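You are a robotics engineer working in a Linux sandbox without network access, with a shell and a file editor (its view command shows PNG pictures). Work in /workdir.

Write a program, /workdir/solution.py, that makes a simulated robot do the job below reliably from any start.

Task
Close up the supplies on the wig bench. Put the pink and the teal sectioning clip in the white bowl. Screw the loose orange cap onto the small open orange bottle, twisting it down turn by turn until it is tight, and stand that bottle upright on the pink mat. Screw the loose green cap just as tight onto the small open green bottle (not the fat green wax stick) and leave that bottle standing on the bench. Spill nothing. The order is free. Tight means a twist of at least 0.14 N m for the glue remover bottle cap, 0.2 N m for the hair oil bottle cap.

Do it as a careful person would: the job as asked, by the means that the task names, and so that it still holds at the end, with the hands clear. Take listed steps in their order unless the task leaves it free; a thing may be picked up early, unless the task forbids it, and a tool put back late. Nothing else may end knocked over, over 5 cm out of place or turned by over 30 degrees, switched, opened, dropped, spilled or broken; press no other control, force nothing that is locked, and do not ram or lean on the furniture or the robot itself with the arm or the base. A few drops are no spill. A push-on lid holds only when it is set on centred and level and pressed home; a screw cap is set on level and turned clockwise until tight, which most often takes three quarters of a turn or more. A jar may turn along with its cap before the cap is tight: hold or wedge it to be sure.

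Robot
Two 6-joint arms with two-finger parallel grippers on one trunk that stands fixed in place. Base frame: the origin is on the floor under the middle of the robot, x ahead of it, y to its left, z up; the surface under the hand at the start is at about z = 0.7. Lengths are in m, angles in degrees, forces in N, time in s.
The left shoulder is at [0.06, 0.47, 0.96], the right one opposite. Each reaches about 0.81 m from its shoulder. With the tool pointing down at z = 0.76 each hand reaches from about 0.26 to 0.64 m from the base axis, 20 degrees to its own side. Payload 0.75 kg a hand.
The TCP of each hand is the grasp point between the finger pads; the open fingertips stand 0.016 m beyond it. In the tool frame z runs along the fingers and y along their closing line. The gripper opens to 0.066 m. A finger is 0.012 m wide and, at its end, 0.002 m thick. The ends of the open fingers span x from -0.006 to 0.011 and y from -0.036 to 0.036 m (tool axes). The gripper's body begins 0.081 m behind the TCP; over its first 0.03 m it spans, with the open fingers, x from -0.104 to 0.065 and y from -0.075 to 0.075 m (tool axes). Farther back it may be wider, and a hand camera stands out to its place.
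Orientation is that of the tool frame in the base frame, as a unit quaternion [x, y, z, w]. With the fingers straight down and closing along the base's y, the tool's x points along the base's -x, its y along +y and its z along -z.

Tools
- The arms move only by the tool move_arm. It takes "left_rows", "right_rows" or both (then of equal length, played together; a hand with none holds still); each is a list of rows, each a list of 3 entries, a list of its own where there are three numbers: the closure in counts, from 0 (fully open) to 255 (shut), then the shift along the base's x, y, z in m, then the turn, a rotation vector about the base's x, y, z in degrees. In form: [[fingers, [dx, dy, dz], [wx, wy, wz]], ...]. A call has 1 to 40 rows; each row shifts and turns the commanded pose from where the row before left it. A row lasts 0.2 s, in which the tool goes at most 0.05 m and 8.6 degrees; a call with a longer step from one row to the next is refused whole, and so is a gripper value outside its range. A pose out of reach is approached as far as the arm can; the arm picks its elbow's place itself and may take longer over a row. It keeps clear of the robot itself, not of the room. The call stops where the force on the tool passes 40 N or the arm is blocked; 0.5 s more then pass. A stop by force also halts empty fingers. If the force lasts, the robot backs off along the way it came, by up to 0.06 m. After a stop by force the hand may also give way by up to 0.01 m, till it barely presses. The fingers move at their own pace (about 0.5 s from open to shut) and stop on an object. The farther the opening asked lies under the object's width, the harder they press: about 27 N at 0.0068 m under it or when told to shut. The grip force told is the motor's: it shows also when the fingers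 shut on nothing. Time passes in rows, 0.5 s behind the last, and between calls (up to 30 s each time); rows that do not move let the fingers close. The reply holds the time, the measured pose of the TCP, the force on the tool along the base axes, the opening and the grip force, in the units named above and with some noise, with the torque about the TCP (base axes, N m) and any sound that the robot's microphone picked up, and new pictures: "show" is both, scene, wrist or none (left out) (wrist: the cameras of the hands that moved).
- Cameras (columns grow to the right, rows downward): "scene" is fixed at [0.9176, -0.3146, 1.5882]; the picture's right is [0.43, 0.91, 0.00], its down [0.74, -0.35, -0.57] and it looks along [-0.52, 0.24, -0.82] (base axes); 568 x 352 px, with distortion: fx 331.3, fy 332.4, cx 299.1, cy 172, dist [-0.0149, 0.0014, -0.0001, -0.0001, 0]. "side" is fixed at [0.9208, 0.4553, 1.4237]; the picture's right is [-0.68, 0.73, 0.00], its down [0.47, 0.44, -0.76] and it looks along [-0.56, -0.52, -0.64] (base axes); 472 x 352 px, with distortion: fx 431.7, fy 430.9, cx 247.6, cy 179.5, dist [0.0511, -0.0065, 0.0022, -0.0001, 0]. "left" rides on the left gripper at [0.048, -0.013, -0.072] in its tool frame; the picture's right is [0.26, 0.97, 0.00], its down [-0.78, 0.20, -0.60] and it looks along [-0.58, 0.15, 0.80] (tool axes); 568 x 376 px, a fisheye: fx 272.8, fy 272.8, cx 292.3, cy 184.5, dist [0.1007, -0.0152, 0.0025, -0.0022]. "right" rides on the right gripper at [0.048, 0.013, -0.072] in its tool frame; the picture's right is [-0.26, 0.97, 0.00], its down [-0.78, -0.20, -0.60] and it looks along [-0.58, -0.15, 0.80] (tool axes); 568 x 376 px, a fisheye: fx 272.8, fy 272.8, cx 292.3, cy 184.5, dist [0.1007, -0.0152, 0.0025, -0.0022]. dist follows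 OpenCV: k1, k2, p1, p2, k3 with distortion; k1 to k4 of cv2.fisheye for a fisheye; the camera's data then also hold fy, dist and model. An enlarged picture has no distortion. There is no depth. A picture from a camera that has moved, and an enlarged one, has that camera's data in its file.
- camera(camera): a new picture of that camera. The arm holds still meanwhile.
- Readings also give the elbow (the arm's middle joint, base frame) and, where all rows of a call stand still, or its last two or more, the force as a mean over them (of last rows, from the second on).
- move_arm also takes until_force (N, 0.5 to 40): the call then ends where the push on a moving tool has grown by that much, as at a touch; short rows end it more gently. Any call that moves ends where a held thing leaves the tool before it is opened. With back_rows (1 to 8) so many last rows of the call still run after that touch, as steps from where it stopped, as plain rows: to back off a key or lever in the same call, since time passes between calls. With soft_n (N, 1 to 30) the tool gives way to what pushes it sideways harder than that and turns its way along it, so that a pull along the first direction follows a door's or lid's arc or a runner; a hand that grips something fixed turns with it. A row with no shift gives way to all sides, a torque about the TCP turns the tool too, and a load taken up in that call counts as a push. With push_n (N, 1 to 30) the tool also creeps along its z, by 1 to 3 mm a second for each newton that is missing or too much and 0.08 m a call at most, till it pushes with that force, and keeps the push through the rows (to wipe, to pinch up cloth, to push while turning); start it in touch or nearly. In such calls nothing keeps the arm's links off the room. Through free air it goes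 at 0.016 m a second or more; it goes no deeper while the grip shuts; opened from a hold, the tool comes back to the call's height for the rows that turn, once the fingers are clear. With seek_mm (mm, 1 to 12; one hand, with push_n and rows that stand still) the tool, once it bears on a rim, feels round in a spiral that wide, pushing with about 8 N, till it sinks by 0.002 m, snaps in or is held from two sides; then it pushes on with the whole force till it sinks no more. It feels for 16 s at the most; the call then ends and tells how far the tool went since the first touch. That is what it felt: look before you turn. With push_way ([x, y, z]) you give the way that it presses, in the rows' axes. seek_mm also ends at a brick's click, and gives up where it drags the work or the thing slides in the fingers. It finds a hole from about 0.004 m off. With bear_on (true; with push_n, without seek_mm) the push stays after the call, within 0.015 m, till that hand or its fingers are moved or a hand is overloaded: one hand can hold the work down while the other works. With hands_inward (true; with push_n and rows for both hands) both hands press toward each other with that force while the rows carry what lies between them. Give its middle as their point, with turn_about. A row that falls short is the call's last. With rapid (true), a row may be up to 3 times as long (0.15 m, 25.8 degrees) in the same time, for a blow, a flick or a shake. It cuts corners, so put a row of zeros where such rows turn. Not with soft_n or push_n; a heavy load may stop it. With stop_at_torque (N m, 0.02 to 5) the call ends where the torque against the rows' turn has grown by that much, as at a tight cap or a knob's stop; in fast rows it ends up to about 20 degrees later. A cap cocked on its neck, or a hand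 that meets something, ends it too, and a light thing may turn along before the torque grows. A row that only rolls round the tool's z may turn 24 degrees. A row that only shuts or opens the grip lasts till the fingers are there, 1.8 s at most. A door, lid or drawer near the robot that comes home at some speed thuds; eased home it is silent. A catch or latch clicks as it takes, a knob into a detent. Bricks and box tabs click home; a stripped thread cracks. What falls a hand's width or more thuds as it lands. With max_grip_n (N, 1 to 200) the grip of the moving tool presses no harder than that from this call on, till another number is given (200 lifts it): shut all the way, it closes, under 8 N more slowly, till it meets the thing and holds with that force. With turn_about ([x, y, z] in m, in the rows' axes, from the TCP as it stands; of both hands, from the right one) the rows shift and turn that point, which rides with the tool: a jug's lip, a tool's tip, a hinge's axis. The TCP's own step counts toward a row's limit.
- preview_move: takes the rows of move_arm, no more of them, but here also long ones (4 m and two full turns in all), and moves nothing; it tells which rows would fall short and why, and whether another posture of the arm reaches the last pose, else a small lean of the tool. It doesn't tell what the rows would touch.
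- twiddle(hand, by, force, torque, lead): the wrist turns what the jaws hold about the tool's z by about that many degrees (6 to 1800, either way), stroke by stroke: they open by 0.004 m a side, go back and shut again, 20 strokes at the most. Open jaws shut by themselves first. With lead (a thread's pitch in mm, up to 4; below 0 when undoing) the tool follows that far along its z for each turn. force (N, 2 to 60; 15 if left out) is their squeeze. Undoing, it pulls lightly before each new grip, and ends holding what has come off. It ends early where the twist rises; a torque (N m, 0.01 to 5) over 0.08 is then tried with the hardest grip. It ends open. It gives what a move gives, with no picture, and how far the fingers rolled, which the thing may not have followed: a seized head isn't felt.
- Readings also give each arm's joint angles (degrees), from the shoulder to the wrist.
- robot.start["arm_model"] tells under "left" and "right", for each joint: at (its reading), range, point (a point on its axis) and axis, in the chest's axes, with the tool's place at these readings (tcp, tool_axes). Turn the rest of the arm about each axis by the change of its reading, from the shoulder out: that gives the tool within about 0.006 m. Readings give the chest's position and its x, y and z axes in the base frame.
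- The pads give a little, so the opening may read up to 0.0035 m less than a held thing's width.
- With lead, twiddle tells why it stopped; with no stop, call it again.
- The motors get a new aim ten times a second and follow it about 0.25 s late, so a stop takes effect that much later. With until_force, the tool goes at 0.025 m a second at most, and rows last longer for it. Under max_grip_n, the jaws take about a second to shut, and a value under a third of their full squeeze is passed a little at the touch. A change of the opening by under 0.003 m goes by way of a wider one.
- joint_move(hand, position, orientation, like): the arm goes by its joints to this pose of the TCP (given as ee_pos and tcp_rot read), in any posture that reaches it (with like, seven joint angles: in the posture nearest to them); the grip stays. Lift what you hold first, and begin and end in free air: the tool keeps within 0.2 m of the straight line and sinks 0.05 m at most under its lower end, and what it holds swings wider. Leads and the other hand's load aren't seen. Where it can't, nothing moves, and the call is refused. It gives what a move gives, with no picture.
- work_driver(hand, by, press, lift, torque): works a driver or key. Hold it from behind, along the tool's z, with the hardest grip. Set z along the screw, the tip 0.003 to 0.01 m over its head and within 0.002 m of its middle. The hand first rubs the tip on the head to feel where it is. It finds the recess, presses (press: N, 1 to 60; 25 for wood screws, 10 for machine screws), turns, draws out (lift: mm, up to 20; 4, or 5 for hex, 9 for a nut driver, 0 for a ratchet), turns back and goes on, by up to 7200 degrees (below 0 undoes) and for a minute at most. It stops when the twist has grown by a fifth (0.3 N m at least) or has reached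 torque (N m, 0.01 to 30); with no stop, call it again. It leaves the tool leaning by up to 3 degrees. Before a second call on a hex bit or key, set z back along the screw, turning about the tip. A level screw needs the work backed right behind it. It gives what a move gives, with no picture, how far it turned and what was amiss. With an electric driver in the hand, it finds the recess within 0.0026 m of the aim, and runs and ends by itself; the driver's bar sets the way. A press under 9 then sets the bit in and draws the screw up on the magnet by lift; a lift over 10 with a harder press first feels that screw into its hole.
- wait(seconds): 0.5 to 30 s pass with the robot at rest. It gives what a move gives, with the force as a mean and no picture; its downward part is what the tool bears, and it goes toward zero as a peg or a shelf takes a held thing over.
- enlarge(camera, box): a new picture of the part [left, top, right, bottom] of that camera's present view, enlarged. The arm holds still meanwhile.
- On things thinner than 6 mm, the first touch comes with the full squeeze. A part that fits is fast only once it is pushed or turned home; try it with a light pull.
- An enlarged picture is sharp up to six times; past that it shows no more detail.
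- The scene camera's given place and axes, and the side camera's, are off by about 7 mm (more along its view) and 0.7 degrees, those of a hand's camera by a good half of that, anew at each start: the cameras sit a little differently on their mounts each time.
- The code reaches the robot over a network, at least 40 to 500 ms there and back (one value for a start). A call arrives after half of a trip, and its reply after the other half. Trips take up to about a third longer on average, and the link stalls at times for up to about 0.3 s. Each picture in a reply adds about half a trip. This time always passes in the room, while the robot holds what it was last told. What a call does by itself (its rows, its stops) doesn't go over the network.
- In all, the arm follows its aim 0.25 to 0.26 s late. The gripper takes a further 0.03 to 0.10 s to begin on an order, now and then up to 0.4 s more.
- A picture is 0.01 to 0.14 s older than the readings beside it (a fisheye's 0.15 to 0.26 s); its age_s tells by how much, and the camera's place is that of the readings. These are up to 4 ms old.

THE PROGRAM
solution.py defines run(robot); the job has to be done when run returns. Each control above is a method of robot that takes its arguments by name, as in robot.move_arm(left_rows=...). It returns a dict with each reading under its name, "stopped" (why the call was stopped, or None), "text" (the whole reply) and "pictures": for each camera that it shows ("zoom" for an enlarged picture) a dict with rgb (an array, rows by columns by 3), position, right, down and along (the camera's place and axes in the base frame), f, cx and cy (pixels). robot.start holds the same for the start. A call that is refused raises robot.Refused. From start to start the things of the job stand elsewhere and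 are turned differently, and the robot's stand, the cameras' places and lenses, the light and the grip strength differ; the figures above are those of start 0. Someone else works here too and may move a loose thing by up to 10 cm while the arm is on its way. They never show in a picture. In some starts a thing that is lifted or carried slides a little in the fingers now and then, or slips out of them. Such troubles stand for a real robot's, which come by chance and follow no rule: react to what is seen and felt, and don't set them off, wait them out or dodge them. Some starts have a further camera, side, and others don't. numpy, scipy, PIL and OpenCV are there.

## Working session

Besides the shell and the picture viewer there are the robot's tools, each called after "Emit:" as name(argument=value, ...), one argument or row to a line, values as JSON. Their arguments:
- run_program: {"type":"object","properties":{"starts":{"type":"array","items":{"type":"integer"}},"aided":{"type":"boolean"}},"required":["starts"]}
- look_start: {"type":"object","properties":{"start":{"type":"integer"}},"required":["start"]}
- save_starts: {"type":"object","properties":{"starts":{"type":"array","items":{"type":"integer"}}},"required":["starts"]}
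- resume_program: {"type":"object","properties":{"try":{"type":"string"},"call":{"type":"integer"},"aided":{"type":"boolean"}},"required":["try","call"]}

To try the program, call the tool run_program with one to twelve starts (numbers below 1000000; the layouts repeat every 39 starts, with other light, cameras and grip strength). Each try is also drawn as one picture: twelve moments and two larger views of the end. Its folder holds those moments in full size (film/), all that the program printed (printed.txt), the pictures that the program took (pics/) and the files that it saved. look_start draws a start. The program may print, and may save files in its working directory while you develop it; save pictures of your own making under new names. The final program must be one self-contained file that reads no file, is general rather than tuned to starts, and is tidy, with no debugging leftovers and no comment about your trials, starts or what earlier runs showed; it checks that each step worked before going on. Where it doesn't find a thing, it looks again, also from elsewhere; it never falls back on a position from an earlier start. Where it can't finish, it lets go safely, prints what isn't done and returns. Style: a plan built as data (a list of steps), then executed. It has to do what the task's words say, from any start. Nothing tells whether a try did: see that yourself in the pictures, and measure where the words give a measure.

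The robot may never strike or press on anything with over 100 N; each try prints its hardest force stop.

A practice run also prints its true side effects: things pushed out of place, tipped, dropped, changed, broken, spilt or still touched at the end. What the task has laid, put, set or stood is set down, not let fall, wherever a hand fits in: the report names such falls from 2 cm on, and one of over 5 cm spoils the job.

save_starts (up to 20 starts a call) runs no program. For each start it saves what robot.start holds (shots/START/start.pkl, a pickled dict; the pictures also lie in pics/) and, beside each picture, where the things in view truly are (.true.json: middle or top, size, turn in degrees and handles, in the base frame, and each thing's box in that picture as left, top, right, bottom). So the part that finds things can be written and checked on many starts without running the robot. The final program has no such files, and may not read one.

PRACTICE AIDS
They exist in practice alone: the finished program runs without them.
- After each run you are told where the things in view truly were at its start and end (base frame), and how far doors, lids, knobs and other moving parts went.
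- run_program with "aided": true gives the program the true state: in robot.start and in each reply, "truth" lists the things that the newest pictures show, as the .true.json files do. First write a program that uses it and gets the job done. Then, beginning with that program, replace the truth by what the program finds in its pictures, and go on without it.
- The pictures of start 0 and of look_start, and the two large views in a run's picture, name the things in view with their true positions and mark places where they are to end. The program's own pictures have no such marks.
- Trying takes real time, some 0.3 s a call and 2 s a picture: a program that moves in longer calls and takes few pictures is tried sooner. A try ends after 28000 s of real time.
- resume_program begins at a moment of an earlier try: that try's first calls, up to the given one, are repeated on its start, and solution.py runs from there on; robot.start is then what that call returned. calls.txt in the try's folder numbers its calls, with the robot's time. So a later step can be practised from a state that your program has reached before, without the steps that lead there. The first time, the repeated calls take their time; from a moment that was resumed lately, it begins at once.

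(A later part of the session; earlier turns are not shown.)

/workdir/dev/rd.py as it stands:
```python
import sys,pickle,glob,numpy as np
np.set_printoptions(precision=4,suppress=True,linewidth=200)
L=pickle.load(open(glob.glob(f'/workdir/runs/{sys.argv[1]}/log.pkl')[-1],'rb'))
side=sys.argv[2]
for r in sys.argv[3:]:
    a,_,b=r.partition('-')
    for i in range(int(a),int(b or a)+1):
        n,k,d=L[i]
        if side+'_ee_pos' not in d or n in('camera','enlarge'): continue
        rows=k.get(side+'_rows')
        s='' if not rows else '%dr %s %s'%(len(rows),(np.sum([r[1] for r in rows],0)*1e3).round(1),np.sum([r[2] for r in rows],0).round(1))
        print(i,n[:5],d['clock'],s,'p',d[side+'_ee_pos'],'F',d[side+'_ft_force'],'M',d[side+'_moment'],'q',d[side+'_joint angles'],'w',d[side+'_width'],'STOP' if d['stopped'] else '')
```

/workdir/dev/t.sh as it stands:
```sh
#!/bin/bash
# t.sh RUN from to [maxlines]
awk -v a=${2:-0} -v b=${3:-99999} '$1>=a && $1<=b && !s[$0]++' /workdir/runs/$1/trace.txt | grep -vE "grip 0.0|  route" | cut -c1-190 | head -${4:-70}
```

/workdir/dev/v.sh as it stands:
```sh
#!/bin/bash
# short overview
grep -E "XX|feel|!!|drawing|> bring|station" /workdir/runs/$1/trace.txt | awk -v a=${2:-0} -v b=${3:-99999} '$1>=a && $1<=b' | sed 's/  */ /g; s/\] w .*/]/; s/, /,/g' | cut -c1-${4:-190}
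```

Emit:
run_program(
  starts=[120,123,130,132,136,138,139,140,143],
)

```text
start 120: the program ran to its end; ended at 640 s after 588 calls; force stops 0; side effects: none; picture: runs/032_start120/film.png
truly, at the start (base frame, m): sectioning clip middle [0.272, 0.217, 0.705], turned 90.0 degrees; tint bowl middle [0.253, 0.075, 0.729], turned 98.0 degrees; sectioning clip middle [0.266, -0.107, 0.705], turned -155.0 degrees; glue remover bottle middle [0.453, 0.27, 0.746], turned 101.0 degrees; heat mat top [0.63, -0.12, 0.703], turned 82.0 degrees; hair oil bottle middle [0.47, 0.037, 0.746], turned -120.0 degrees; teal clip jaw middle [0.267, -0.106, 0.712], turned to -0.0 degrees (shut 0.0, open 28.0); wax stick cap middle [0.66, 0.33, 0.806], turned -78.0 degrees; black clip jaw middle [0.519, 0.359, 0.712], turned to -0.0 degrees (shut 0.0, open 28.0); sectioning clip middle [0.519, 0.359, 0.705], turned -1.0 degrees; pink clip jaw middle [0.272, 0.216, 0.712], turned to -0.0 degrees (shut 0.0, open 28.0); green hair wax stick middle [0.66, 0.33, 0.758], turned -78.0 degrees; tint brush middle [0.483, 0.575, 0.703], turned -87.0 degrees; glue remover bottle cap middle [0.59, 0.18, 0.708], turned -90.0 degrees; lace glue bottle cap middle [0.7, 0.5, 0.788], turned -95.0 degrees; green wax stick twist base middle [0.66, 0.33, 0.706], turned to -0.0 degrees (shut 0.0, open 540.0)
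truly, at the end (base frame, m): sectioning clip middle [0.271, 0.077, 0.734], turned 123.0 degrees; tint bowl middle [0.259, 0.077, 0.729], turned 102.0 degrees; sectioning clip middle [0.252, 0.062, 0.735], turned 121.0 degrees; glue remover bottle middle [0.61, -0.166, 0.749], turned 15.0 degrees; heat mat top [0.63, -0.12, 0.703], turned 82.0 degrees; hair oil bottle middle [0.462, 0.063, 0.746], turned -119.0 degrees; hot comb dial middle [0.503, -0.325, 0.732], turned to 0.0 degrees (shut 0.0, open 240.0); electric hot comb middle [0.509, -0.343, 0.716], turned -90.0 degrees; black clip jaw middle [0.519, 0.359, 0.712], turned to -0.0 degrees (shut 0.0, open 28.0); sectioning clip middle [0.519, 0.359, 0.705], turned -1.0 degrees; wax stick cap middle [0.66, 0.33, 0.806], turned -78.0 degrees; hot comb cord middle [0.485, -0.221, 0.716]; tint brush middle [0.483, 0.575, 0.703], turned -87.0 degrees; glue remover bottle cap middle [0.61, -0.166, 0.791], turned -120.0 degrees; green hair wax stick middle [0.66, 0.33, 0.758], turned -78.0 degrees; hair oil bottle cap middle [0.462, 0.063, 0.789], turned -31.0 degrees
truly, parts that move: teal clip jaw turns from 0 (shut) to 28 (open) degrees: -0 at the start, -0 to -0 on the way, -0 at the end; black clip jaw turns from 0 (shut) to 28 (open) degrees: -0 at the start, -0 to -0 on the way, -0 at the end; pink clip jaw turns from 0 (shut) to 28 (open) degrees: -0 at the start, -0 to -0 on the way, -0 at the end; green wax stick twist base turns from 0 (shut) to 540 (open) degrees: -0 at the start, -0 to -0 on the way, -0 at the end; hot comb dial turns from 0 (shut) to 240 (open) degrees: 0 at the start, 0 to 0 on the way, 0 at the end; dryer switch slides from 0 (shut) to 12 (open) mm: 0 at the start, 0 to 0 on the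 way, 0 at the end; tweezers arm turns from 0 (shut) to 6 (open) degrees: -0 at the start, -0 to -0 on the way, -0 at the end
Done: put the pink clip in the bowl.
Done: put the teal clip in the bowl.
Done: screw the orange cap tight.
Done: stand the orange bottle on the mat.
Done: screw the green cap tight.
Done: leave the green bottle standing near its place.
Twist measured on the orange cap: 0.26 N m.
Twist measured on the green cap: 0.29 N m.

start 123: the program ran to its end; ended at 680 s after 562 calls; force stops 0; side effects: none; picture: runs/032_start123/film.png
truly, at the start (base frame, m): sectioning clip middle [0.421, 0.139, 0.705], turned 136.0 degrees; tint bowl middle [0.259, -0.012, 0.729], turned 107.0 degrees; sectioning clip middle [0.385, -0.178, 0.705], turned 146.0 degrees; glue remover bottle middle [0.542, 0.214, 0.746], turned 89.0 degrees; heat mat top [0.63, -0.12, 0.703], turned 82.0 degrees; hair oil bottle middle [0.519, 0.054, 0.746], turned -113.0 degrees; teal clip jaw middle [0.386, -0.178, 0.712], turned to -0.0 degrees (shut 0.0, open 28.0); hot comb cord middle [0.493, -0.26, 0.73]; pink clip jaw middle [0.421, 0.139, 0.712], turned to -0.0 degrees (shut 0.0, open 28.0); hot comb dial middle [0.502, -0.325, 0.732], turned to 0.0 degrees (shut 0.0, open 240.0); electric hot comb middle [0.508, -0.343, 0.716], turned -89.0 degrees; silicone heat mat middle [0.63, -0.12, 0.701], turned 82.0 degrees; hair oil bottle cap middle [0.58, 0.1, 0.708], turned -90.0 degrees; glue remover bottle cap middle [0.59, 0.18, 0.708], turned -90.0 degrees
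truly, at the end (base frame, m): sectioning clip middle [0.272, -0.014, 0.734], turned 119.0 degrees; tint bowl middle [0.259, -0.012, 0.729], turned 107.0 degrees; sectioning clip middle [0.255, 0.013, 0.736], turned -140.0 degrees; glue remover bottle middle [0.621, -0.096, 0.749], turned 67.0 degrees; heat mat top [0.63, -0.12, 0.703], turned 82.0 degrees; hair oil bottle middle [0.45, 0.063, 0.746], turned -118.0 degrees; hot comb dial middle [0.502, -0.325, 0.732], turned to 0.0 degrees (shut 0.0, open 240.0); electric hot comb middle [0.508, -0.343, 0.716], turned -89.0 degrees; hot comb cord middle [0.493, -0.26, 0.73]; black clip jaw middle [0.519, 0.359, 0.712], turned to -0.0 degrees (shut 0.0, open 28.0); sectioning clip middle [0.519, 0.359, 0.705], turned -1.0 degrees; wax stick cap middle [0.66, 0.33, 0.806], turned -78.0 degrees; hair oil bottle cap middle [0.45, 0.063, 0.789], turned -19.0 degrees; tint brush middle [0.483, 0.575, 0.703], turned -87.0 degrees; green hair wax stick middle [0.66, 0.33, 0.758], turned -78.0 degrees; hot comb plug middle [0.55, -0.6, 0.742], turned -90.0 degrees
truly, parts that move: teal clip jaw turns from 0 (shut) to 28 (open) degrees: -0 at the start, -0 to -0 on the way, -0 at the end; pink clip jaw turns from 0 (shut) to 28 (open) degrees: -0 at the start, -0 to -0 on the way, -0 at the end; hot comb dial turns from 0 (shut) to 240 (open) degrees: 0 at the start, 0 to 0 on the way, 0 at the end; black clip jaw turns from 0 (shut) to 28 (open) degrees: -0 at the start, -0 to -0 on the way, -0 at the end; green wax stick twist base turns from 0 (shut) to 540 (open) degrees: -0 at the start, -0 to -0 on the way, -0 at the end; dryer switch slides from 0 (shut) to 12 (open) mm: 0 at the start, 0 to 0 on the way, 0 at the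 end; tweezers arm turns from 0 (shut) to 6 (open) degrees: -0 at the start, -0 to -0 on the way, -0 at the end
Done: put the pink clip in the bowl.
Done: put the teal clip in the bowl.
Done: screw the orange cap tight.
Done: stand the orange bottle on the mat.
Done: screw the green cap tight.
Done: leave the green bottle standing near its place.
Twist measured on the orange cap: 0.22 N m.
Twist measured on the green cap: 0.33 N m.

start 130: the program ran to its end; ended at 717 s after 630 calls; force stops 0; side effects: none; picture: runs/032_start130/film.png
truly, at the start (base frame, m): sectioning clip middle [0.388, 0.067, 0.705], turned -89.0 degrees; tint bowl middle [0.262, 0.104, 0.729], turned 34.0 degrees; sectioning clip middle [0.341, -0.187, 0.705], turned -46.0 degrees; glue remover bottle middle [0.472, 0.23, 0.746], turned 37.0 degrees; heat mat top [0.63, -0.12, 0.703], turned 82.0 degrees; hair oil bottle middle [0.467, 0.033, 0.746], turned 71.0 degrees; black clip jaw middle [0.519, 0.359, 0.712], turned to -0.0 degrees (shut 0.0, open 28.0); sectioning clip middle [0.519, 0.359, 0.705], turned -1.0 degrees; wax stick cap middle [0.66, 0.33, 0.806], turned -78.0 degrees; green hair wax stick middle [0.66, 0.33, 0.758], turned -78.0 degrees; teal clip jaw middle [0.341, -0.187, 0.712], turned to -0.0 degrees (shut 0.0, open 28.0); glue remover bottle cap middle [0.59, 0.18, 0.708], turned -90.0 degrees; pink clip jaw middle [0.388, 0.067, 0.712], turned to -0.0 degrees (shut 0.0, open 28.0); green wax stick twist base middle [0.66, 0.33, 0.706], turned to -0.0 degrees (shut 0.0, open 540.0); tint brush middle [0.483, 0.575, 0.703], turned -87.0 degrees; hair oil bottle cap middle [0.58, 0.1, 0.708], turned -90.0 degrees
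truly, at the end (base frame, m): sectioning clip middle [0.267, 0.117, 0.734], turned -62.0 degrees; tint bowl middle [0.261, 0.106, 0.729], turned 33.0 degrees; sectioning clip middle [0.247, 0.104, 0.734], turned -50.0 degrees; glue remover bottle middle [0.628, -0.131, 0.749], turned 19.0 degrees; heat mat top [0.63, -0.12, 0.703], turned 82.0 degrees; hair oil bottle middle [0.441, 0.063, 0.746], turned 70.0 degrees; hot comb cord middle [0.445, -0.323, 0.718]; hot comb dial middle [0.504, -0.326, 0.733], turned to 0.0 degrees (shut 0.0, open 240.0); electric hot comb middle [0.509, -0.344, 0.716], turned -90.0 degrees; black clip jaw middle [0.519, 0.359, 0.712], turned to -0.0 degrees (shut 0.0, open 28.0); sectioning clip middle [0.519, 0.359, 0.705], turned -1.0 degrees; wax stick cap middle [0.66, 0.33, 0.806], turned -78.0 degrees; hair oil bottle cap middle [0.441, 0.063, 0.789], turned -4.0 degrees; tint brush middle [0.483, 0.575, 0.703], turned -87.0 degrees; green hair wax stick middle [0.66, 0.33, 0.758], turned -78.0 degrees; pink clip jaw middle [0.267, 0.115, 0.74], turned to -0.0 degrees (shut 0.0, open 28.0)
truly, parts that move: black clip jaw turns from 0 (shut) to 28 (open) degrees: -0 at the start, -0 to -0 on the way, -0 at the end; teal clip jaw turns from 0 (shut) to 28 (open) degrees: -0 at the start, -0 to -0 on the way, -0 at the end; pink clip jaw turns from 0 (shut) to 28 (open) degrees: -0 at the start, -0 to -0 on the way, -0 at the end; green wax stick twist base turns from 0 (shut) to 540 (open) degrees: -0 at the start, -0 to -0 on the way, -0 at the end; hot comb dial turns from 0 (shut) to 240 (open) degrees: 0 at the start, 0 to 0 on the way, 0 at the end; tweezers arm turns from 0 (shut) to 6 (open) degrees: -0 at the start,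 -0 to -0 on the way, -0 at the end; dryer switch slides from 0 (shut) to 12 (open) mm: 0 at the start, 0 to 0 on the way, 0 at the end
Done: put the pink clip in the bowl.
Done: put the teal clip in the bowl.
Done: screw the orange cap tight.
Done: stand the orange bottle on the mat.
Done: screw the green cap tight.
Done: leave the green bottle standing near its place.
Twist measured on the orange cap: 0.24 N m.
Twist measured on the green cap: 0.32 N m.

start 132: the program ran to its end; ended at 731 s after 700 calls; force stops 0; side effects: none; picture: runs/032_start132/film.png
truly, at the start (base frame, m): sectioning clip middle [0.257, 0.145, 0.705], turned -148.0 degrees; tint bowl middle [0.251, -0.079, 0.729], turned -99.0 degrees; sectioning clip middle [0.358, -0.297, 0.705], turned -49.0 degrees; glue remover bottle middle [0.455, 0.144, 0.746], turned 112.0 degrees; heat mat top [0.63, -0.17, 0.703], turned 82.0 degrees; hair oil bottle middle [0.446, -0.06, 0.746], turned -166.0 degrees; teal clip jaw middle [0.357, -0.296, 0.712], turned to -0.0 degrees (shut 0.0, open 28.0); pink clip jaw middle [0.257, 0.145, 0.712], turned to -0.0 degrees (shut 0.0, open 28.0); hot comb cord middle [0.469, -0.317, 0.721]; hot comb dial middle [0.504, -0.375, 0.732], turned to 0.0 degrees (shut 0.0, open 240.0); electric hot comb middle [0.509, -0.394, 0.716], turned -90.0 degrees; silicone heat mat middle [0.63, -0.17, 0.701], turned 82.0 degrees; hair oil bottle cap middle [0.58, 0.05, 0.708], turned -90.0 degrees; glue remover bottle cap middle [0.59, 0.13, 0.708], turned -90.0 degrees; black clip jaw middle [0.519, 0.309, 0.712], turned to -0.0 degrees (shut 0.0, open 28.0); sectioning clip middle [0.519, 0.309, 0.705], turned -1.0 degrees
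truly, at the end (base frame, m): sectioning clip middle [0.268, -0.064, 0.734], turned -151.0 degrees; tint bowl middle [0.266, -0.072, 0.729], turned -88.0 degrees; sectioning clip middle [0.269, -0.087, 0.734], turned 44.0 degrees; glue remover bottle middle [0.635, -0.177, 0.749], turned 78.0 degrees; heat mat top [0.63, -0.17, 0.703], turned 82.0 degrees; hair oil bottle middle [0.459, 0.076, 0.746], turned -160.0 degrees; hot comb dial middle [0.504, -0.375, 0.732], turned to 0.0 degrees (shut 0.0, open 240.0); hot comb cord middle [0.469, -0.317, 0.721]; electric hot comb middle [0.509, -0.394, 0.716], turned -90.0 degrees; black clip jaw middle [0.519, 0.309, 0.712], turned to -0.0 degrees (shut 0.0, open 28.0); sectioning clip middle [0.519, 0.309, 0.705], turned -1.0 degrees; hair oil bottle cap middle [0.459, 0.076, 0.789], turned -2.0 degrees; wax stick cap middle [0.66, 0.28, 0.806], turned -78.0 degrees; tint brush middle [0.483, 0.525, 0.703], turned -87.0 degrees; green hair wax stick middle [0.66, 0.28, 0.758], turned -78.0 degrees; glue remover bottle cap middle [0.635, -0.177, 0.791], turned -64.0 degrees
truly, parts that move: teal clip jaw turns from 0 (shut) to 28 (open) degrees: -0 at the start, -0 to -0 on the way, -0 at the end; pink clip jaw turns from 0 (shut) to 28 (open) degrees: -0 at the start, -0 to -0 on the way, -0 at the end; hot comb dial turns from 0 (shut) to 240 (open) degrees: 0 at the start, 0 to 0 on the way, 0 at the end; black clip jaw turns from 0 (shut) to 28 (open) degrees: -0 at the start, -0 to -0 on the way, -0 at the end; dryer switch slides from 0 (shut) to 12 (open) mm: 0 at the start, 0 to 0 on the way, 0 at the end; green wax stick twist base turns from 0 (shut) to 540 (open) degrees: -0 at the start, -0 to -0 on the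 way, -0 at the end; tweezers arm turns from 0 (shut) to 6 (open) degrees: -0 at the start, -0 to -0 on the way, -0 at the end
Done: put the pink clip in the bowl.
Done: put the teal clip in the bowl.
Done: screw the orange cap tight.
Done: stand the orange bottle on the mat.
Done: screw the green cap tight.
Done: leave the green bottle standing near its place.
Twist measured on the orange cap: 0.24 N m.
Twist measured on the green cap: 0.33 N m.

start 136: the program ran to its end; ended at 1058 s after 803 calls; force stops 0; side effects: none; picture: runs/032_start136/film.png
truly, at the start (base frame, m): sectioning clip middle [0.449, 0.137, 0.705], turned -93.0 degrees; tint bowl middle [0.312, 0.049, 0.729], turned -19.0 degrees; sectioning clip middle [0.287, -0.183, 0.705], turned 119.0 degrees; glue remover bottle middle [0.503, 0.189, 0.746], turned 17.0 degrees; heat mat top [0.63, -0.12, 0.703], turned 82.0 degrees; hair oil bottle middle [0.46, 0.048, 0.746], turned -173.0 degrees; pink clip jaw middle [0.449, 0.137, 0.712], turned to -0.0 degrees (shut 0.0, open 28.0); teal clip jaw middle [0.287, -0.184, 0.712], turned to -0.0 degrees (shut 0.0, open 28.0); wax stick cap middle [0.66, 0.33, 0.806], turned -78.0 degrees; black clip jaw middle [0.519, 0.359, 0.712], turned to -0.0 degrees (shut 0.0, open 28.0); glue remover bottle cap middle [0.59, 0.18, 0.708], turned -90.0 degrees; sectioning clip middle [0.519, 0.359, 0.705], turned -1.0 degrees; hot comb cord middle [0.438, -0.251, 0.716]; hair oil bottle cap middle [0.58, 0.1, 0.708], turned -90.0 degrees; green hair wax stick middle [0.66, 0.33, 0.758], turned -78.0 degrees
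truly, at the end (base frame, m): sectioning clip middle [0.323, 0.058, 0.734], turned -88.0 degrees; tint bowl middle [0.311, 0.049, 0.729], turned -20.0 degrees; sectioning clip middle [0.309, 0.036, 0.734], turned 138.0 degrees; glue remover bottle middle [0.612, -0.163, 0.749], turned -75.0 degrees; heat mat top [0.63, -0.12, 0.703], turned 82.0 degrees; hair oil bottle middle [0.461, 0.048, 0.746], turned 177.0 degrees; hot comb dial middle [0.5, -0.325, 0.732], turned to 0.0 degrees (shut 0.0, open 240.0); hot comb cord middle [0.438, -0.251, 0.716]; electric hot comb middle [0.507, -0.343, 0.716], turned -90.0 degrees; black clip jaw middle [0.519, 0.359, 0.712], turned to -0.0 degrees (shut 0.0, open 28.0); sectioning clip middle [0.519, 0.359, 0.705], turned -1.0 degrees; wax stick cap middle [0.66, 0.33, 0.806], turned -78.0 degrees; tint brush middle [0.483, 0.575, 0.703], turned -87.0 degrees; glue remover bottle cap middle [0.612, -0.163, 0.791], turned -138.0 degrees; green hair wax stick middle [0.66, 0.33, 0.758], turned -78.0 degrees; hair oil bottle cap middle [0.461, 0.048, 0.789], turned -22.0 degrees
truly, parts that move: pink clip jaw turns from 0 (shut) to 28 (open) degrees: -0 at the start, -0 to -0 on the way, -0 at the end; teal clip jaw turns from 0 (shut) to 28 (open) degrees: -0 at the start, -0 to -0 on the way, -0 at the end; black clip jaw turns from 0 (shut) to 28 (open) degrees: -0 at the start, -0 to -0 on the way, -0 at the end; hot comb dial turns from 0 (shut) to 240 (open) degrees: 0 at the start, 0 to 0 on the way, 0 at the end; green wax stick twist base turns from 0 (shut) to 540 (open) degrees: -0 at the start, -0 to -0 on the way, -0 at the end; dryer switch slides from 0 (shut) to 12 (open) mm: 0 at the start, 0 to 0 on the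 way, 0 at the end; tweezers arm turns from 0 (shut) to 6 (open) degrees: -0 at the start, -0 to -0 on the way, -0 at the end
Trying to screw the green cap tight: the fingers did not close on the green cap.
Done: put the pink clip in the bowl.
Done: put the teal clip in the bowl.
Done: screw the orange cap tight.
Done: stand the orange bottle on the mat.
Done: screw the green cap tight.
Done: leave the green bottle standing near its place.
Twist measured on the orange cap: 0.27 N m.
Twist measured on the green cap: 0.31 N m.

start 138: the program ran to its end; ended at 1058 s after 889 calls; force stops 0; side effects: none; picture: runs/032_start138/film.png
truly, at the start (base frame, m): sectioning clip middle [0.486, 0.244, 0.705], turned 65.0 degrees; tint bowl middle [0.37, -0.005, 0.729], turned -173.0 degrees; sectioning clip middle [0.334, -0.21, 0.705], turned -36.0 degrees; glue remover bottle middle [0.538, 0.148, 0.746], turned -9.0 degrees; heat mat top [0.63, -0.12, 0.703], turned 82.0 degrees; hair oil bottle middle [0.513, 0.069, 0.746], turned 49.0 degrees; teal clip jaw middle [0.334, -0.21, 0.712], turned to -0.0 degrees (shut 0.0, open 28.0); wax stick cap middle [0.66, 0.33, 0.806], turned -78.0 degrees; pink clip jaw middle [0.485, 0.243, 0.712], turned to -0.0 degrees (shut 0.0, open 28.0); black clip jaw middle [0.519, 0.359, 0.712], turned to -0.0 degrees (shut 0.0, open 28.0); hot comb cord middle [0.467, -0.276, 0.716]; sectioning clip middle [0.519, 0.359, 0.705], turned -1.0 degrees; green hair wax stick middle [0.66, 0.33, 0.758], turned -78.0 degrees; glue remover bottle cap middle [0.59, 0.18, 0.708], turned -90.0 degrees; hot comb dial middle [0.5, -0.325, 0.732], turned to 0.0 degrees (shut 0.0, open 240.0); electric hot comb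 middle [0.506, -0.343, 0.716], turned -90.0 degrees
truly, at the end (base frame, m): sectioning clip middle [0.384, -0.006, 0.734], turned 121.0 degrees; tint bowl middle [0.371, -0.004, 0.729], turned -172.0 degrees; sectioning clip middle [0.356, 0.005, 0.735], turned -90.0 degrees; glue remover bottle middle [0.61, -0.178, 0.749], turned -162.0 degrees; heat mat top [0.63, -0.12, 0.703], turned 82.0 degrees; hair oil bottle middle [0.52, 0.061, 0.746], turned 43.0 degrees; hot comb dial middle [0.5, -0.325, 0.732], turned to 0.0 degrees (shut 0.0, open 240.0); electric hot comb middle [0.506, -0.343, 0.716], turned -90.0 degrees; hot comb cord middle [0.468, -0.276, 0.716]; black clip jaw middle [0.519, 0.359, 0.712], turned to -0.0 degrees (shut 0.0, open 28.0); sectioning clip middle [0.519, 0.359, 0.705], turned -1.0 degrees; wax stick cap middle [0.66, 0.33, 0.806], turned -78.0 degrees; glue remover bottle cap middle [0.61, -0.178, 0.791], turned -170.0 degrees; green hair wax stick middle [0.66, 0.33, 0.758], turned -78.0 degrees; hair oil bottle cap middle [0.52, 0.061, 0.789], turned 43.0 degrees; tint brush middle [0.483, 0.575, 0.703], turned -87.0 degrees
truly, parts that move: teal clip jaw turns from 0 (shut) to 28 (open) degrees: -0 at the start, -0 to -0 on the way, -0 at the end; pink clip jaw turns from 0 (shut) to 28 (open) degrees: -0 at the start, -0 to -0 on the way, -0 at the end; black clip jaw turns from 0 (shut) to 28 (open) degrees: -0 at the start, -0 to -0 on the way, -0 at the end; hot comb dial turns from 0 (shut) to 240 (open) degrees: 0 at the start, 0 to 0 on the way, 0 at the end; dryer switch slides from 0 (shut) to 12 (open) mm: 0 at the start, 0 to 0 on the way, 0 at the end; green wax stick twist base turns from 0 (shut) to 540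 (open) degrees: -0 at the start, -0 to -0 on the way, -0 at the end; tweezers arm turns from 0 (shut) to 6 (open) degrees: -0 at the start, -0 to -0 on the way, -0 at the end
Trying to screw the green cap tight: the green bottle does not show where it should be.
Trying to screw the green cap tight: the green bottle does not show where it should be.
Trying to screw the green cap tight: the green bottle does not show where it should be.
Done: put the pink clip in the bowl.
Done: put the teal clip in the bowl.
Done: screw the orange cap tight.
Done: stand the orange bottle on the mat.
Done: screw the green cap tight.
Done: leave the green bottle standing near its place.
Twist measured on the orange cap: 0.23 N m.
Twist measured on the green cap: 0.31 N m.

start 139: the program ran to its end; ended at 799 s after 591 calls; force stops 0; side effects: none; picture: runs/032_start139/film.png
truly, at the start (base frame, m): sectioning clip middle [0.411, 0.254, 0.705], turned 137.0 degrees; tint bowl middle [0.312, 0.074, 0.729], turned 53.0 degrees; sectioning clip middle [0.254, -0.203, 0.705], turned 101.0 degrees; glue remover bottle middle [0.541, 0.226, 0.746], turned -167.0 degrees; heat mat top [0.63, -0.12, 0.703], turned 82.0 degrees; hair oil bottle middle [0.462, 0.005, 0.746], turned -131.0 degrees; pink clip jaw middle [0.411, 0.254, 0.712], turned to -0.0 degrees (shut 0.0, open 28.0); teal clip jaw middle [0.254, -0.203, 0.712], turned to -0.0 degrees (shut 0.0, open 28.0); wax stick cap middle [0.66, 0.33, 0.806], turned -78.0 degrees; black clip jaw middle [0.519, 0.359, 0.712], turned to -0.0 degrees (shut 0.0, open 28.0); sectioning clip middle [0.519, 0.359, 0.705], turned -1.0 degrees; glue remover bottle cap middle [0.59, 0.18, 0.708], turned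 -90.0 degrees; hair oil bottle cap middle [0.58, 0.1, 0.708], turned -90.0 degrees; hot comb cord middle [0.48, -0.229, 0.716]; green hair wax stick middle [0.66, 0.33, 0.758], turned -78.0 degrees
truly, at the end (base frame, m): sectioning clip middle [0.305, 0.062, 0.734], turned 119.0 degrees; tint bowl middle [0.31, 0.074, 0.729], turned 51.0 degrees; sectioning clip middle [0.31, 0.09, 0.734], turned -30.0 degrees; glue remover bottle middle [0.613, -0.171, 0.749], turned 109.0 degrees; heat mat top [0.63, -0.12, 0.703], turned 82.0 degrees; hair oil bottle middle [0.446, 0.035, 0.746], turned -125.0 degrees; hot comb dial middle [0.503, -0.325, 0.732], turned to 0.0 degrees (shut 0.0, open 240.0); black clip jaw middle [0.519, 0.359, 0.712], turned to -0.0 degrees (shut 0.0, open 28.0); electric hot comb middle [0.509, -0.343, 0.716], turned -89.0 degrees; sectioning clip middle [0.519, 0.359, 0.705], turned -1.0 degrees; wax stick cap middle [0.66, 0.33, 0.806], turned -78.0 degrees; hot comb cord middle [0.48, -0.229, 0.716]; teal clip jaw middle [0.312, 0.088, 0.74], turned to -0.0 degrees (shut 0.0, open 28.0); green hair wax stick middle [0.66, 0.33, 0.758], turned -78.0 degrees; hair oil bottle cap middle [0.446, 0.035, 0.789], turned -47.0 degrees; tint brush middle [0.483, 0.575, 0.703], turned -87.0 degrees
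truly, parts that move: pink clip jaw turns from 0 (shut) to 28 (open) degrees: -0 at the start, -0 to -0 on the way, -0 at the end; teal clip jaw turns from 0 (shut) to 28 (open) degrees: -0 at the start, -0 to -0 on the way, -0 at the end; black clip jaw turns from 0 (shut) to 28 (open) degrees: -0 at the start, -0 to -0 on the way, -0 at the end; green wax stick twist base turns from 0 (shut) to 540 (open) degrees: -0 at the start, -0 to -0 on the way, -0 at the end; hot comb dial turns from 0 (shut) to 240 (open) degrees: 0 at the start, 0 to 0 on the way, 0 at the end; dryer switch slides from 0 (shut) to 12 (open) mm: 0 at the start, 0 to 0 on the way, 0 at the end; tweezers arm turns from 0 (shut) to 6 (open) degrees: -0 at the start, -0 to -0 on the way, -0 at the end
Done: put the pink clip in the bowl.
Done: put the teal clip in the bowl.
Done: screw the orange cap tight.
Done: stand the orange bottle on the mat.
Done: screw the green cap tight.
Done: leave the green bottle standing near its place.
Twist measured on the orange cap: 0.25 N m.
Twist measured on the green cap: 0.28 N m.

start 140: the program ran to its end; ended at 960 s after 700 calls; force stops 1, the hardest at 40 N; side effects: none; picture: runs/032_start140/film.png
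truly, at the start (base frame, m): sectioning clip middle [0.408, 0.151, 0.705], turned 169.0 degrees; tint bowl middle [0.254, -0.025, 0.729], turned -31.0 degrees; sectioning clip middle [0.264, -0.292, 0.705], turned -69.0 degrees; glue remover bottle middle [0.541, 0.127, 0.746], turned -138.0 degrees; heat mat top [0.63, -0.17, 0.703], turned 82.0 degrees; hair oil bottle middle [0.47, 0.001, 0.746], turned -139.0 degrees; pink clip jaw middle [0.408, 0.151, 0.712], turned to -0.0 degrees (shut 0.0, open 28.0); black clip jaw middle [0.519, 0.309, 0.712], turned to -0.0 degrees (shut 0.0, open 28.0); sectioning clip middle [0.519, 0.309, 0.705], turned -1.0 degrees; wax stick cap middle [0.66, 0.28, 0.806], turned -78.0 degrees; glue remover bottle cap middle [0.59, 0.13, 0.708], turned -90.0 degrees; hair oil bottle cap middle [0.58, 0.05, 0.708], turned -90.0 degrees; teal clip jaw middle [0.264, -0.292, 0.712], turned to -0.0 degrees (shut 0.0, open 28.0); green hair wax stick middle [0.66, 0.28, 0.758], turned -78.0 degrees; hot comb cord middle [0.484, -0.273, 0.716]; green wax stick twist base middle [0.66, 0.28, 0.706], turned to -0.0 degrees (shut 0.0, open 540.0)
truly, at the end (base frame, m): sectioning clip middle [0.235, -0.06, 0.732], turned 99.0 degrees; tint bowl middle [0.235, -0.054, 0.729], turned -31.0 degrees; sectioning clip middle [0.236, -0.028, 0.737], turned -34.0 degrees; glue remover bottle middle [0.631, -0.176, 0.749], turned -139.0 degrees; heat mat top [0.63, -0.17, 0.703], turned 82.0 degrees; hair oil bottle middle [0.385, 0.015, 0.746], turned -143.0 degrees; hot comb dial middle [0.503, -0.375, 0.732], turned to 0.0 degrees (shut 0.0, open 240.0); electric hot comb middle [0.509, -0.393, 0.716], turned -89.0 degrees; hot comb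 cord middle [0.484, -0.273, 0.716]; black clip jaw middle [0.519, 0.309, 0.712], turned to -0.0 degrees (shut 0.0, open 28.0); sectioning clip middle [0.519, 0.309, 0.705], turned -1.0 degrees; tint brush middle [0.483, 0.525, 0.703], turned -87.0 degrees; wax stick cap middle [0.66, 0.28, 0.806], turned -78.0 degrees; glue remover bottle cap middle [0.631, -0.176, 0.791], turned -33.0 degrees; green hair wax stick middle [0.66, 0.28, 0.758], turned -78.0 degrees; hair oil bottle cap middle [0.385, 0.015, 0.789], turned -8.0 degrees
truly, parts that move: pink clip jaw turns from 0 (shut) to 28 (open) degrees: -0 at the start, -0 to -0 on the way, -0 at the end; black clip jaw turns from 0 (shut) to 28 (open) degrees: -0 at the start, -0 to -0 on the way, -0 at the end; teal clip jaw turns from 0 (shut) to 28 (open) degrees: -0 at the start, -0 to -0 on the way, -0 at the end; green wax stick twist base turns from 0 (shut) to 540 (open) degrees: -0 at the start, -0 to -0 on the way, -0 at the end; hot comb dial turns from 0 (shut) to 240 (open) degrees: 0 at the start, 0 to 0 on the way, 0 at the end; dryer switch slides from 0 (shut) to 12 (open) mm: 0 at the start, 0 to 0 on the way, 0 at the end; tweezers arm turns from 0 (shut) to 6 (open) degrees: -0 at the start, -0 to -0 on the way, -0 at the end
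Trying to screw the green cap tight: the left arm stopped in row 2 (left hand): the force on the tool passed its limit at 40 N (the readings are from after the stop).
While letting go: the left hand met something.
While letting go: the left hand met something.
While letting go: the left hand met something.
Trying to screw the green cap tight: neither hand can take the green bottle to its place.
While letting go: the left hand met something.
While letting go: the left hand met something.
Done: put the pink clip in the bowl.
Done: put the teal clip in the bowl.
Done: screw the orange cap tight.
Done: stand the orange bottle on the mat.
Done: screw the green cap tight.
Done: leave the green bottle standing near its place.
Twist measured on the orange cap: 0.22 N m.
Twist measured on the green cap: 0.28 N m.

start 143: the program ran to its end; ended at 865 s after 675 calls; force stops 0; side effects: none; picture: runs/032_start143/film.png
truly, at the start (base frame, m): sectioning clip middle [0.376, 0.191, 0.705], turned 167.0 degrees; tint bowl middle [0.305, 0.064, 0.729], turned -173.0 degrees; sectioning clip middle [0.292, -0.296, 0.705], turned -151.0 degrees; glue remover bottle middle [0.44, 0.125, 0.746], turned -91.0 degrees; heat mat top [0.58, -0.17, 0.703], turned 82.0 degrees; hair oil bottle middle [0.464, 0.031, 0.746], turned 143.0 degrees; wax stick cap middle [0.61, 0.28, 0.806], turned -78.0 degrees; pink clip jaw middle [0.376, 0.191, 0.712], turned to -0.0 degrees (shut 0.0, open 28.0); black clip jaw middle [0.469, 0.309, 0.712], turned to -0.0 degrees (shut 0.0, open 28.0); green hair wax stick middle [0.61, 0.28, 0.758], turned -78.0 degrees; sectioning clip middle [0.469, 0.309, 0.705], turned -1.0 degrees; glue remover bottle cap middle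 [0.54, 0.13, 0.708], turned -90.0 degrees; green wax stick twist base middle [0.61, 0.28, 0.706], turned to -0.0 degrees (shut 0.0, open 540.0); hair oil bottle cap middle [0.53, 0.05, 0.708], turned -90.0 degrees; teal clip jaw middle [0.292, -0.295, 0.712], turned to -0.0 degrees (shut 0.0, open 28.0); lace glue bottle cap middle [0.65, 0.45, 0.788], turned -95.0 degrees
truly, at the end (base frame, m): sectioning clip middle [0.316, 0.062, 0.733], turned 121.0 degrees; tint bowl middle [0.305, 0.064, 0.729], turned -173.0 degrees; sectioning clip middle [0.287, 0.065, 0.735], turned -62.0 degrees; glue remover bottle middle [0.571, -0.174, 0.749], turned 175.0 degrees; heat mat top [0.58, -0.17, 0.703], turned 82.0 degrees; hair oil bottle middle [0.358, -0.027, 0.746], turned 143.0 degrees; hot comb dial middle [0.454, -0.376, 0.733], turned to 0.0 degrees (shut 0.0, open 240.0); hot comb cord middle [0.395, -0.369, 0.718]; electric hot comb middle [0.459, -0.394, 0.716], turned -90.0 degrees; black clip jaw middle [0.469, 0.309, 0.712], turned to -0.0 degrees (shut 0.0, open 28.0); wax stick cap middle [0.61, 0.28, 0.806], turned -78.0 degrees; sectioning clip middle [0.469, 0.309, 0.705], turned -1.0 degrees; tint brush middle [0.433, 0.525, 0.703], turned -87.0 degrees; glue remover bottle cap middle [0.571, -0.174, 0.791], turned -102.0 degrees; green hair wax stick middle [0.61, 0.28, 0.758], turned -78.0 degrees; lace glue bottle cap middle [0.65, 0.45, 0.788], turned -95.0 degrees
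truly, parts that move: pink clip jaw turns from 0 (shut) to 28 (open) degrees: -0 at the start, -0 to -0 on the way, -0 at the end; black clip jaw turns from 0 (shut) to 28 (open) degrees: -0 at the start, -0 to -0 on the way, -0 at the end; green wax stick twist base turns from 0 (shut) to 540 (open) degrees: -0 at the start, -0 to -0 on the way, -0 at the end; teal clip jaw turns from 0 (shut) to 28 (open) degrees: -0 at the start, -0 to -0 on the way, -0 at the end; hot comb dial turns from 0 (shut) to 240 (open) degrees: 0 at the start, 0 to 0 on the way, 0 at the end; dryer switch slides from 0 (shut) to 12 (open) mm: 0 at the start, 0 to 0 on the way, 0 at the end; tweezers arm turns from 0 (shut) to 6 (open) degrees: -0 at the start, -0 to -0 on the way, -0 at the end
Trying to screw the orange cap tight: the orange bottle has slid in the fingers.
Done: put the pink clip in the bowl.
Done: put the teal clip in the bowl.
Done: screw the orange cap tight.
Done: stand the orange bottle on the mat.
Done: screw the green cap tight.
Done: leave the green bottle standing near its place.
Twist measured on the orange cap: 0.25 N m.
Twist measured on the green cap: 0.31 N m.
```

```bash
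cd /workdir; dev/v.sh 032_start140 300 999 170; dev/v.sh 032_start136 300 999 250; dev/v.sh 032_start138 300 999 170
```

```text
347 > bring orange bottle [134]
389 station green bottle green cap 2.77 (0.4482 0.0262 0.7000 y82 t0) holder right 4s
389 > bring green bottle [[0 (0.4482 0.0262 0.7000 y82 t0)]]
475 feel (-5.5 1.6 3.7) (-3.7 2.4 0.8) (-3.2 -1.0 0.7) (-2.4 0.8 0.8) (-0.7 -3.1 0.5) (-0.4 1.4 0.5) (-1.0 -0.5 -3.6) (-1.3 0.6 -4.9) (0.2 1.6 -8.4)
563 !! move_arm stopped in row 2 (left hand): the force on the tool passed its limit at 40 N (the readings are from after the stop); the commanded pose is now the measure
563 XX settle (0.4553 0.0191 0.7995 y112 l-0) the left arm stopped in row 2 (left hand): the force on the tool passed its limit at 40 N (the readings are from after the s
571 station green bottle green cap 2.82 (0.3643 0.0382 0.7000 y-85 t0) holder left 4s
571 > bring green bottle [[0 (0.3643 0.0382 0.7000 y-85 t0)]]
571 XX bring green bottle [[0 (0.3643 0.0382 0.7000 y-85 t0)]] neither hand can take the green bottle to its place
589 station green bottle green cap 1.63 (0.4003 0.0143 0.7000 y-53 t0) holder left 4s
589 > bring green bottle [[0 (0.4003 0.0143 0.7000 y-53 t0)]]
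348 > bring orange bottle [136]
389 station green bottle green cap 2.87 (0.4687 0.0453 0.7000 y82 t0) holder right 3s
449 feel (-5.1 0.6 2.1) (-2.6 1.2 1.0) (-1.8 -1.3 1.5) (-0.0 2.1 1.2) (-1.3 -0.6 -1.9) (-0.6 1.0 -3.1) (-0.8 -0.6 -3.0) (-0.1 1.1 -3.1) (0.0 -0.3 -3.3) (1.0 1.1 -3.6) (2.5 0.2 -3.3) (5.8 1.7 -3.2) (5.3 0.8 -3.9)
460 feel (-4.0 -0.4 6.6) (-3.6 1.3 -0.1) (-1.9 -0.4 0.2) (-2.1 2.0 0.1) (-3.1 -1.3 -3.5) (-2.5 0.3 -4.4) (-2.6 -1.3 -6.0) (-2.3 -0.1 -9.4)
582 XX tighten left right green cap 0.2 the fingers did not close on the green cap
605 station green bottle green cap 3.39 (0.2803 -0.0697 0.7000 y91 t0) holder right 3s
605 > bring green bottle [[0 (0.2803 -0.0697 0.7000 y91 t0)]]
759 > bring green bottle [987]
430 > bring orange bottle [140]
471 station green bottle green cap 4.55 (0.2442 -0.0697 0.7000 y115 t0) holder right 4s
471 > bring green bottle [[0 (0.2442 -0.0697 0.7000 y115 t0)]]
540 XX take right green bottle (-0.0079 0.0000 0.0594 y0 l80) the green bottle does not show where it should be
553 station green bottle green cap 3.95 (0.2442 -0.0697 0.7000 y115 t0) holder right 4s
553 > bring green bottle [[0 (0.2442 -0.0697 0.7000 y115 t0)]]
597 XX take right green bottle (-0.0079 0.0000 0.0594 y0 l80) the green bottle does not show where it should be
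609 station green bottle green cap 2.50 (0.2464 -0.0639 0.7000 y115 t0) holder right 4s
615 XX take right green bottle (-0.0079 0.0000 0.0594 y0 l80) the green bottle does not show where it should be
627 station green bottle green cap 3.52 (0.2803 -0.0577 0.7000 y92 t0) holder right 4s
627 > bring green bottle [[0 (0.2803 -0.0577 0.7000 y92 t0)]]
704 feel (-5.3 0.4 6.7) (-4.3 2.6 -0.8) (-2.5 1.4 -0.6) (-0.8 1.7 -0.6) (0.0 -1.6 -2.5) (-2.4 -1.0 -5.6) (0.2 0.7 -9.9)
843 > bring green bottle [1031]
```

```bash
cd /workdir; dev/t.sh 032_start140 478 590 | cut -c1-170; python dev/rd.py 032_start140 left 553-575 | cut -c1-200
```

```text
480   > tighten left right green cap 0.2
480    stroke left green cap -> <19>  
485    view left -> _ 0.55 [-2.2  2.5  0.2  0.1  0.1  0.1] > [-1.4  1.9  0.3  0.1  0.1  0.1]  
486    fit (0.4477 0.0247 0.7833 y82 t0) [6] -> [(0.4529 0.0221 0.7821 y82 t0) 0.829] left green cap  
489    settle (0.4531 0.0231 0.8363 y112 l0) 0.003 -> None left e[0.6 1.  1.8] 0.5 
490    fit (0.4529 0.0221 0.7833 y82 t0) [6] -> [(0.4532 0.0206 0.7838 y82 t0) 0.774] left green cap  
495    settle (0.4534 0.0216 0.8018 y112 l-0) -> None left e[ 1.3 -0.6  2.3] 0.2 
496    fit (0.4532 0.0206 0.7833 y82 t0) [6] -> [(0.4538 0.0197 0.7836 y82 t0) 0.735] left green cap  
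507    settle (0.4539 0.0207 0.8016 y112 l-0) -> None left e[ 0.6  0.2 -1.2] 0.2 
508    fit (0.4538 0.0197 0.7833 y82 t0) [6] -> [(0.4539 0.0196 0.7839 y82 t0) 0.728] left green cap  
509    grip 0 -> None left w0.0221 f33.3 
528    twists [0, 5, 2, 4, -2, 6, 5, -1, 4, 5, 6, 4, 5, 2, 4, 5, 5, 6, 4, 6, 4, 9, 6, 3, 6, 3, 5] w 0.0221 []
534    settle (0.4541 0.0206 0.8019 y112 l-0) -> None left e[-0.9  1.7 -3.8] 0.5 
535    fit (0.4539 0.0196 0.7833 y82 t0) [6] -> [(0.4551 0.0183 0.7816 y82 t0) 0.851] left green cap  
537    settle (0.4553 0.0193 0.7996 y112 l-0) -> None left e[ 0.8 -0.1  3.1] 0.3 
538    fit (0.4551 0.0183 0.7833 y82 t0) [6] -> [(0.4551 0.0182 0.7815 y82 t0) 0.702] left green cap  
539    grip 0 -> None left w0.0225 f33.0 
558    twists [7, 5, 6, 5, 3, 6, 3, 8, 7, 5, 5, 9, 4, 11, 8, 7, 7, 9] w 0.0225 []
563    !! move_arm stopped in row 2 (left hand): the force on the tool passed its limit at 40 N (the readings are from after the stop); the commanded pose is now the meas
563    XX settle (0.4553 0.0191 0.7995 y112 l-0) the left arm stopped in row 2 (left hand): the force on the tool passed its limit at 40 N (the readings are from after th
563  > start_over
571  > screw_on green cap green bottle 0.2
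571   station green bottle green cap 2.82 (0.3643 0.0382 0.7000 y-85 t0) holder left 4s
571   > bring green bottle [[0 (0.3643 0.0382 0.7000 y-85 t0)]]
571    transfer green bottle [[0 (0.3643 0.0382 0.7000 y-85 t0)]] [left right] [] -> None  
571    transfer green bottle [42] [left right] -> None  
571    XX bring green bottle [[0 (0.3643 0.0382 0.7000 y-85 t0)]] neither hand can take the green bottle to its place
571  > start_over
573   > let_stand right
581   > look_round
582    view scene -> _  
583    view left -> _ 0.53 [ 0.3 -0.9 -1.7  0.1 -0.1 -0. ] > [ 0.5 -0.9 -1.6  0.1 -0.2 -0. ]  
584    view right -> _ 0.80 [-1.7  4.  -1.1  0.1 -0.3 -0.1] > [-1.6  4.1 -0.9  0.1 -0.3 -0.1]  
585    fit (0.2684 -0.0253 0.7000 y0 t0) [6] 0.05 -> [(0.2538 -0.0409 0.7018 y0 t1) 0.438] left white bowl  
586    fit (0.2684 -0.0253 0.7000 y0 t0) [6] 0.05 -> [(0.2546 -0.0333 0.7001 y0 t0) 0.349] scene white bowl  
586    candidates [_ _ _] <30526> -> [[0.382 (0.2490 -0.0540 0.7000 y0 t0)] [0.348 (0.3360 -0.0990 0.7000 y0 t0)] [0.316 (0.3120 -0.0030 0.7000 y0 t0)]]  
587    fit (0.2490 -0.0540 0.7000 y0 t0) [6] 0.05 -> [(0.2531 -0.0579 0.6996 y0 t0) 0.954] scene white bowl  
588    fit (0.6470 -0.1763 0.7030 y71 t0) [6] 0.05 -> [(0.6460 -0.1799 0.6989 y72 t1) 0.892] right orange bottle  
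589    fit (0.4469 0.0247 0.7000 y82 t0) [6] 0.05 -> [(0.4534 0.0212 0.6987 y82 t1) 1] scene green bottle  
589    shows_inside teal clip -> True  
589    shows_inside pink clip -> True  
589  > screw_on green cap green bottle 0.2
589   station green bottle green cap 1.63 (0.4003 0.0143 0.7000 y-53 t0) holder left 4s
589   > bring green bottle [[0 (0.4003 0.0143 0.7000 y-53 t0)]]
589    transfer green bottle [[0 (0.4003 0.0143 0.7000 y-53 t0)]] [left right] [] -> [left (0.4534 0.0212 0.7000 y-49 t0) (0.0019 0.0000 0.0526 y0 l15)]  
589    > take left green bottle (0.0019 0.0000 0.0526 y0 l15)
553 move_ 751.5 1r [0. 0. 0.] [ 0.2  0.1 -6. ] p [0.4434, 0.0222, 0.8025] F [18.3, -22.6, 9.4] M [0.57, 0.56, 0.06] q [49.9, 62.6, 0.0, 35.6, -1.3, 82.2, 81.4] w 0.0225 
554 move_ 752.5 1r [0. 0. 0.] [ 0.2  0.1 -6. ] p [0.4435, 0.0223, 0.8025] F [-0.5, -0.8, 7.7] M [0.05, 0.1, 0.11] q [49.9, 62.7, 0.0, 35.5, -1.3, 82.3, 75.5] w 0.0225 
555 move_ 753.5 1r [0. 0. 0.] [ 0.2  0.1 -6. ] p [0.4435, 0.0225, 0.8024] F [-3.7, 2.6, 6.2] M [0.0, 0.14, 0.08] q [49.8, 62.7, 0.0, 35.5, -1.3, 82.3, 69.5] w 0.0225 
556 move_ 754.5 1r [0. 0. 0.] [ 0.2  0.1 -6. ] p [0.4436, 0.0227, 0.8023] F [-2.6, 3.2, 6.6] M [-0.01, 0.1, 0.07] q [49.8, 62.7, 0.0, 35.5, -1.3, 82.3, 63.5] w 0.0225 
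557 move_ 755.5 1r [0. 0. 0.] [ 0.2  0.1 -6. ] p [0.4438, 0.023, 0.8025] F [-4.0, 3.5, 6.6] M [-0.12, 0.05, 0.07] q [49.8, 62.7, 0.0, 35.5, -1.4, 82.3, 57.4] w 0.0225 
558 move_ 756.5 1r [0. 0. 0.] [ 0.2  0.1 -6. ] p [0.4439, 0.0232, 0.8024] F [-0.8, 0.2, 6.9] M [0.06, 0.18, 0.09] q [49.8, 62.7, 0.0, 35.5, -1.4, 82.3, 51.4] w 0.0225 
559 move_ 757.5 1r [ 1.  -2.8 13.7] [-1.  -0.4  0.4] p [0.4437, 0.0233, 0.8023] F [19.6, -24.5, 3.2] M [0.55, 0.38, 0.04] q [49.8, 62.5, 0.0, 35.9, -1.4, 82.1, 51.3] w 0.0225 
560 move_ 758.7 1r [0. 0. 0.] [0. 0. 0.] p [0.4435, 0.0228, 0.8024] F [-10.6, 11.5, -3.2] M [-0.26, -0.37, 0.01] q [49.8, 62.5, 0.0, 35.9, -1.2, 82.0, 51.3] w 0.0436 
561 move_ 763.3 19r [ -1.3   4.9 -15.1] [ -0.7  -0.3 108. ] p [0.4444, 0.0242, 0.7985] F [-10.0, 11.3, 2.4] M [-0.22, -0.21, -0.06] q [49.8, 64.1, 0.0, 33.5, -1.6, 83.7, 158.9] w 0.0436 
562 move_ 764.5 2r [ 2.7 -4.1 24.1] [-1.9 -1.4  0.1] p [0.4441, 0.0251, 0.798] F [14.9, -18.0, -7.6] M [0.1, -0.04, -0.06] q [49.7, 64.0, 0.0, 33.6, -1.5, 83.8, 159.1] w 0.0436 
563 move_ 765.5 2r [-3.2 -3.5  3.1] [-0.4 -0.3 -0.9] p [0.4444, 0.0252, 0.8003] F [-14.5, 18.1, -0.9] M [-0.4, -0.19, 0.0] q [49.7, 63.6, 0.0, 34.1, -1.6, 83.6, 159.1] w 0.0436 STOP
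564 move_ 766.8 1r [0. 0. 0.] [0. 0. 0.] p [0.4449, 0.0246, 0.8027] F [-0.9, 2.8, 0.7] M [0.0, 0.15, -0.02] q [49.7, 63.6, 0.0, 33.6, -1.6, 84.0, 159.1] w 0.0634 
565 move_ 768.9 6r [ 5.9 -7.  77.5] [-3.3 -2.8  0.1] p [0.4485, 0.0195, 0.8561] F [3.6, -5.4, -7.8] M [-0.32, -0.32, 0.01] q [49.7, 60.7, 0.0, 29.1, -1.6, 89.0, 159.0] w 0.0634 
566 move_ 770.1 2r [-10.9  13.1  13.9] [0.3 0.2 0.3] p [0.4393, 0.0308, 0.8763] F [25.0, -29.7, 1.1] M [0.36, 0.18, -0.06] q [49.7, 53.7, 0.0, 38.9, -1.5, 86.3, 159.2] w 0.0634 
567 move_ 771.2 1r [ 3.1 -3.4  7.4] [-0.9 -0.6 -0.1] p [0.4415, 0.0283, 0.8818] F [-3.4, 5.3, -7.9] M [-0.28, -0.31, 0.02] q [49.7, 53.8, 0.0, 37.6, -1.5, 86.7, 159.3] w 0.0634 
568 move_ 772.1 1r [0. 0. 0.] [0. 0. 0.] p [0.442, 0.028, 0.8829] F [-4.4, 3.7, -6.5] M [-0.21, -0.3, 0.02] q [49.7, 53.8, 0.0, 37.5, -1.5, 86.7, 159.3] w 0.0634 
569 move_ 775.6 13r [-42.6 170.   75. ] [ -0.1   2.9 -70.6] p [0.4045, 0.1919, 0.9701] F [16.0, -13.3, 0.4] M [-0.17, -0.13, 0.1] q [36.3, 20.6, 0.0, 79.4, 5.8, 84.2, 74.8] w 0.0634 
570 move_ 777.9 7r [-21.   82.7  39.1] [ -1.1   2.2 -32.3] p [0.3855, 0.2725, 1.0141] F [15.6, -9.6, 2.0] M [-0.3, -0.36, 0.11] q [28.8, 10.8, 0.0, 85.5, 4.7, 93.0, 35.9] w 0.0634 
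571 move_ 779.7 4r [-10.6  40.3  20.1] [ -0.5   1.3 -14.9] p [0.3753, 0.3144, 1.0356] F [17.0, -8.4, 1.8] M [-0.28, -0.36, 0.05] q [24.6, 6.5, 0.0, 87.4, 3.0, 98.0, 17.0] w 0.0634 
572 move_ 790.8 3r [-4.1 20.3  9.6] [-0.3  0.3 -7.1] p [0.371, 0.3345, 1.0456] F [16.1, -7.4, 6.3] M [0.03, 0.35, 0.02] q [22.6, 4.5, 0.0, 88.1, 1.6, 99.9, 7.6] w 0.0634 
573 move_ 792.0 2r [-2.4 10.1  4.6] [ 0.   0.3 -3.5] p [0.3694, 0.3444, 1.0504] F [16.1, -6.4, 3.1] M [-0.25, -0.38, 0.05] q [21.5, 3.4, 0.0, 88.6, 0.9, 100.6, 3.2] w 0.0634 
574 move_ 793.3  p [0.3691, 0.3447, 1.0504] F [14.5, -6.1, 2.1] M [-0.28, -0.36, -0.03] q [21.5, 3.4, 0.0, 88.6, 0.9, 100.6, 3.2] w 0.0634 
575 move_ 794.5  p [0.3689, 0.3448, 1.0504] F [12.9, -5.6, 2.9] M [-0.24, -0.3, 0.04] q [21.5, 3.3, 0.0, 88.7, 0.9, 100.6, 3.2] w 0.0634 
```

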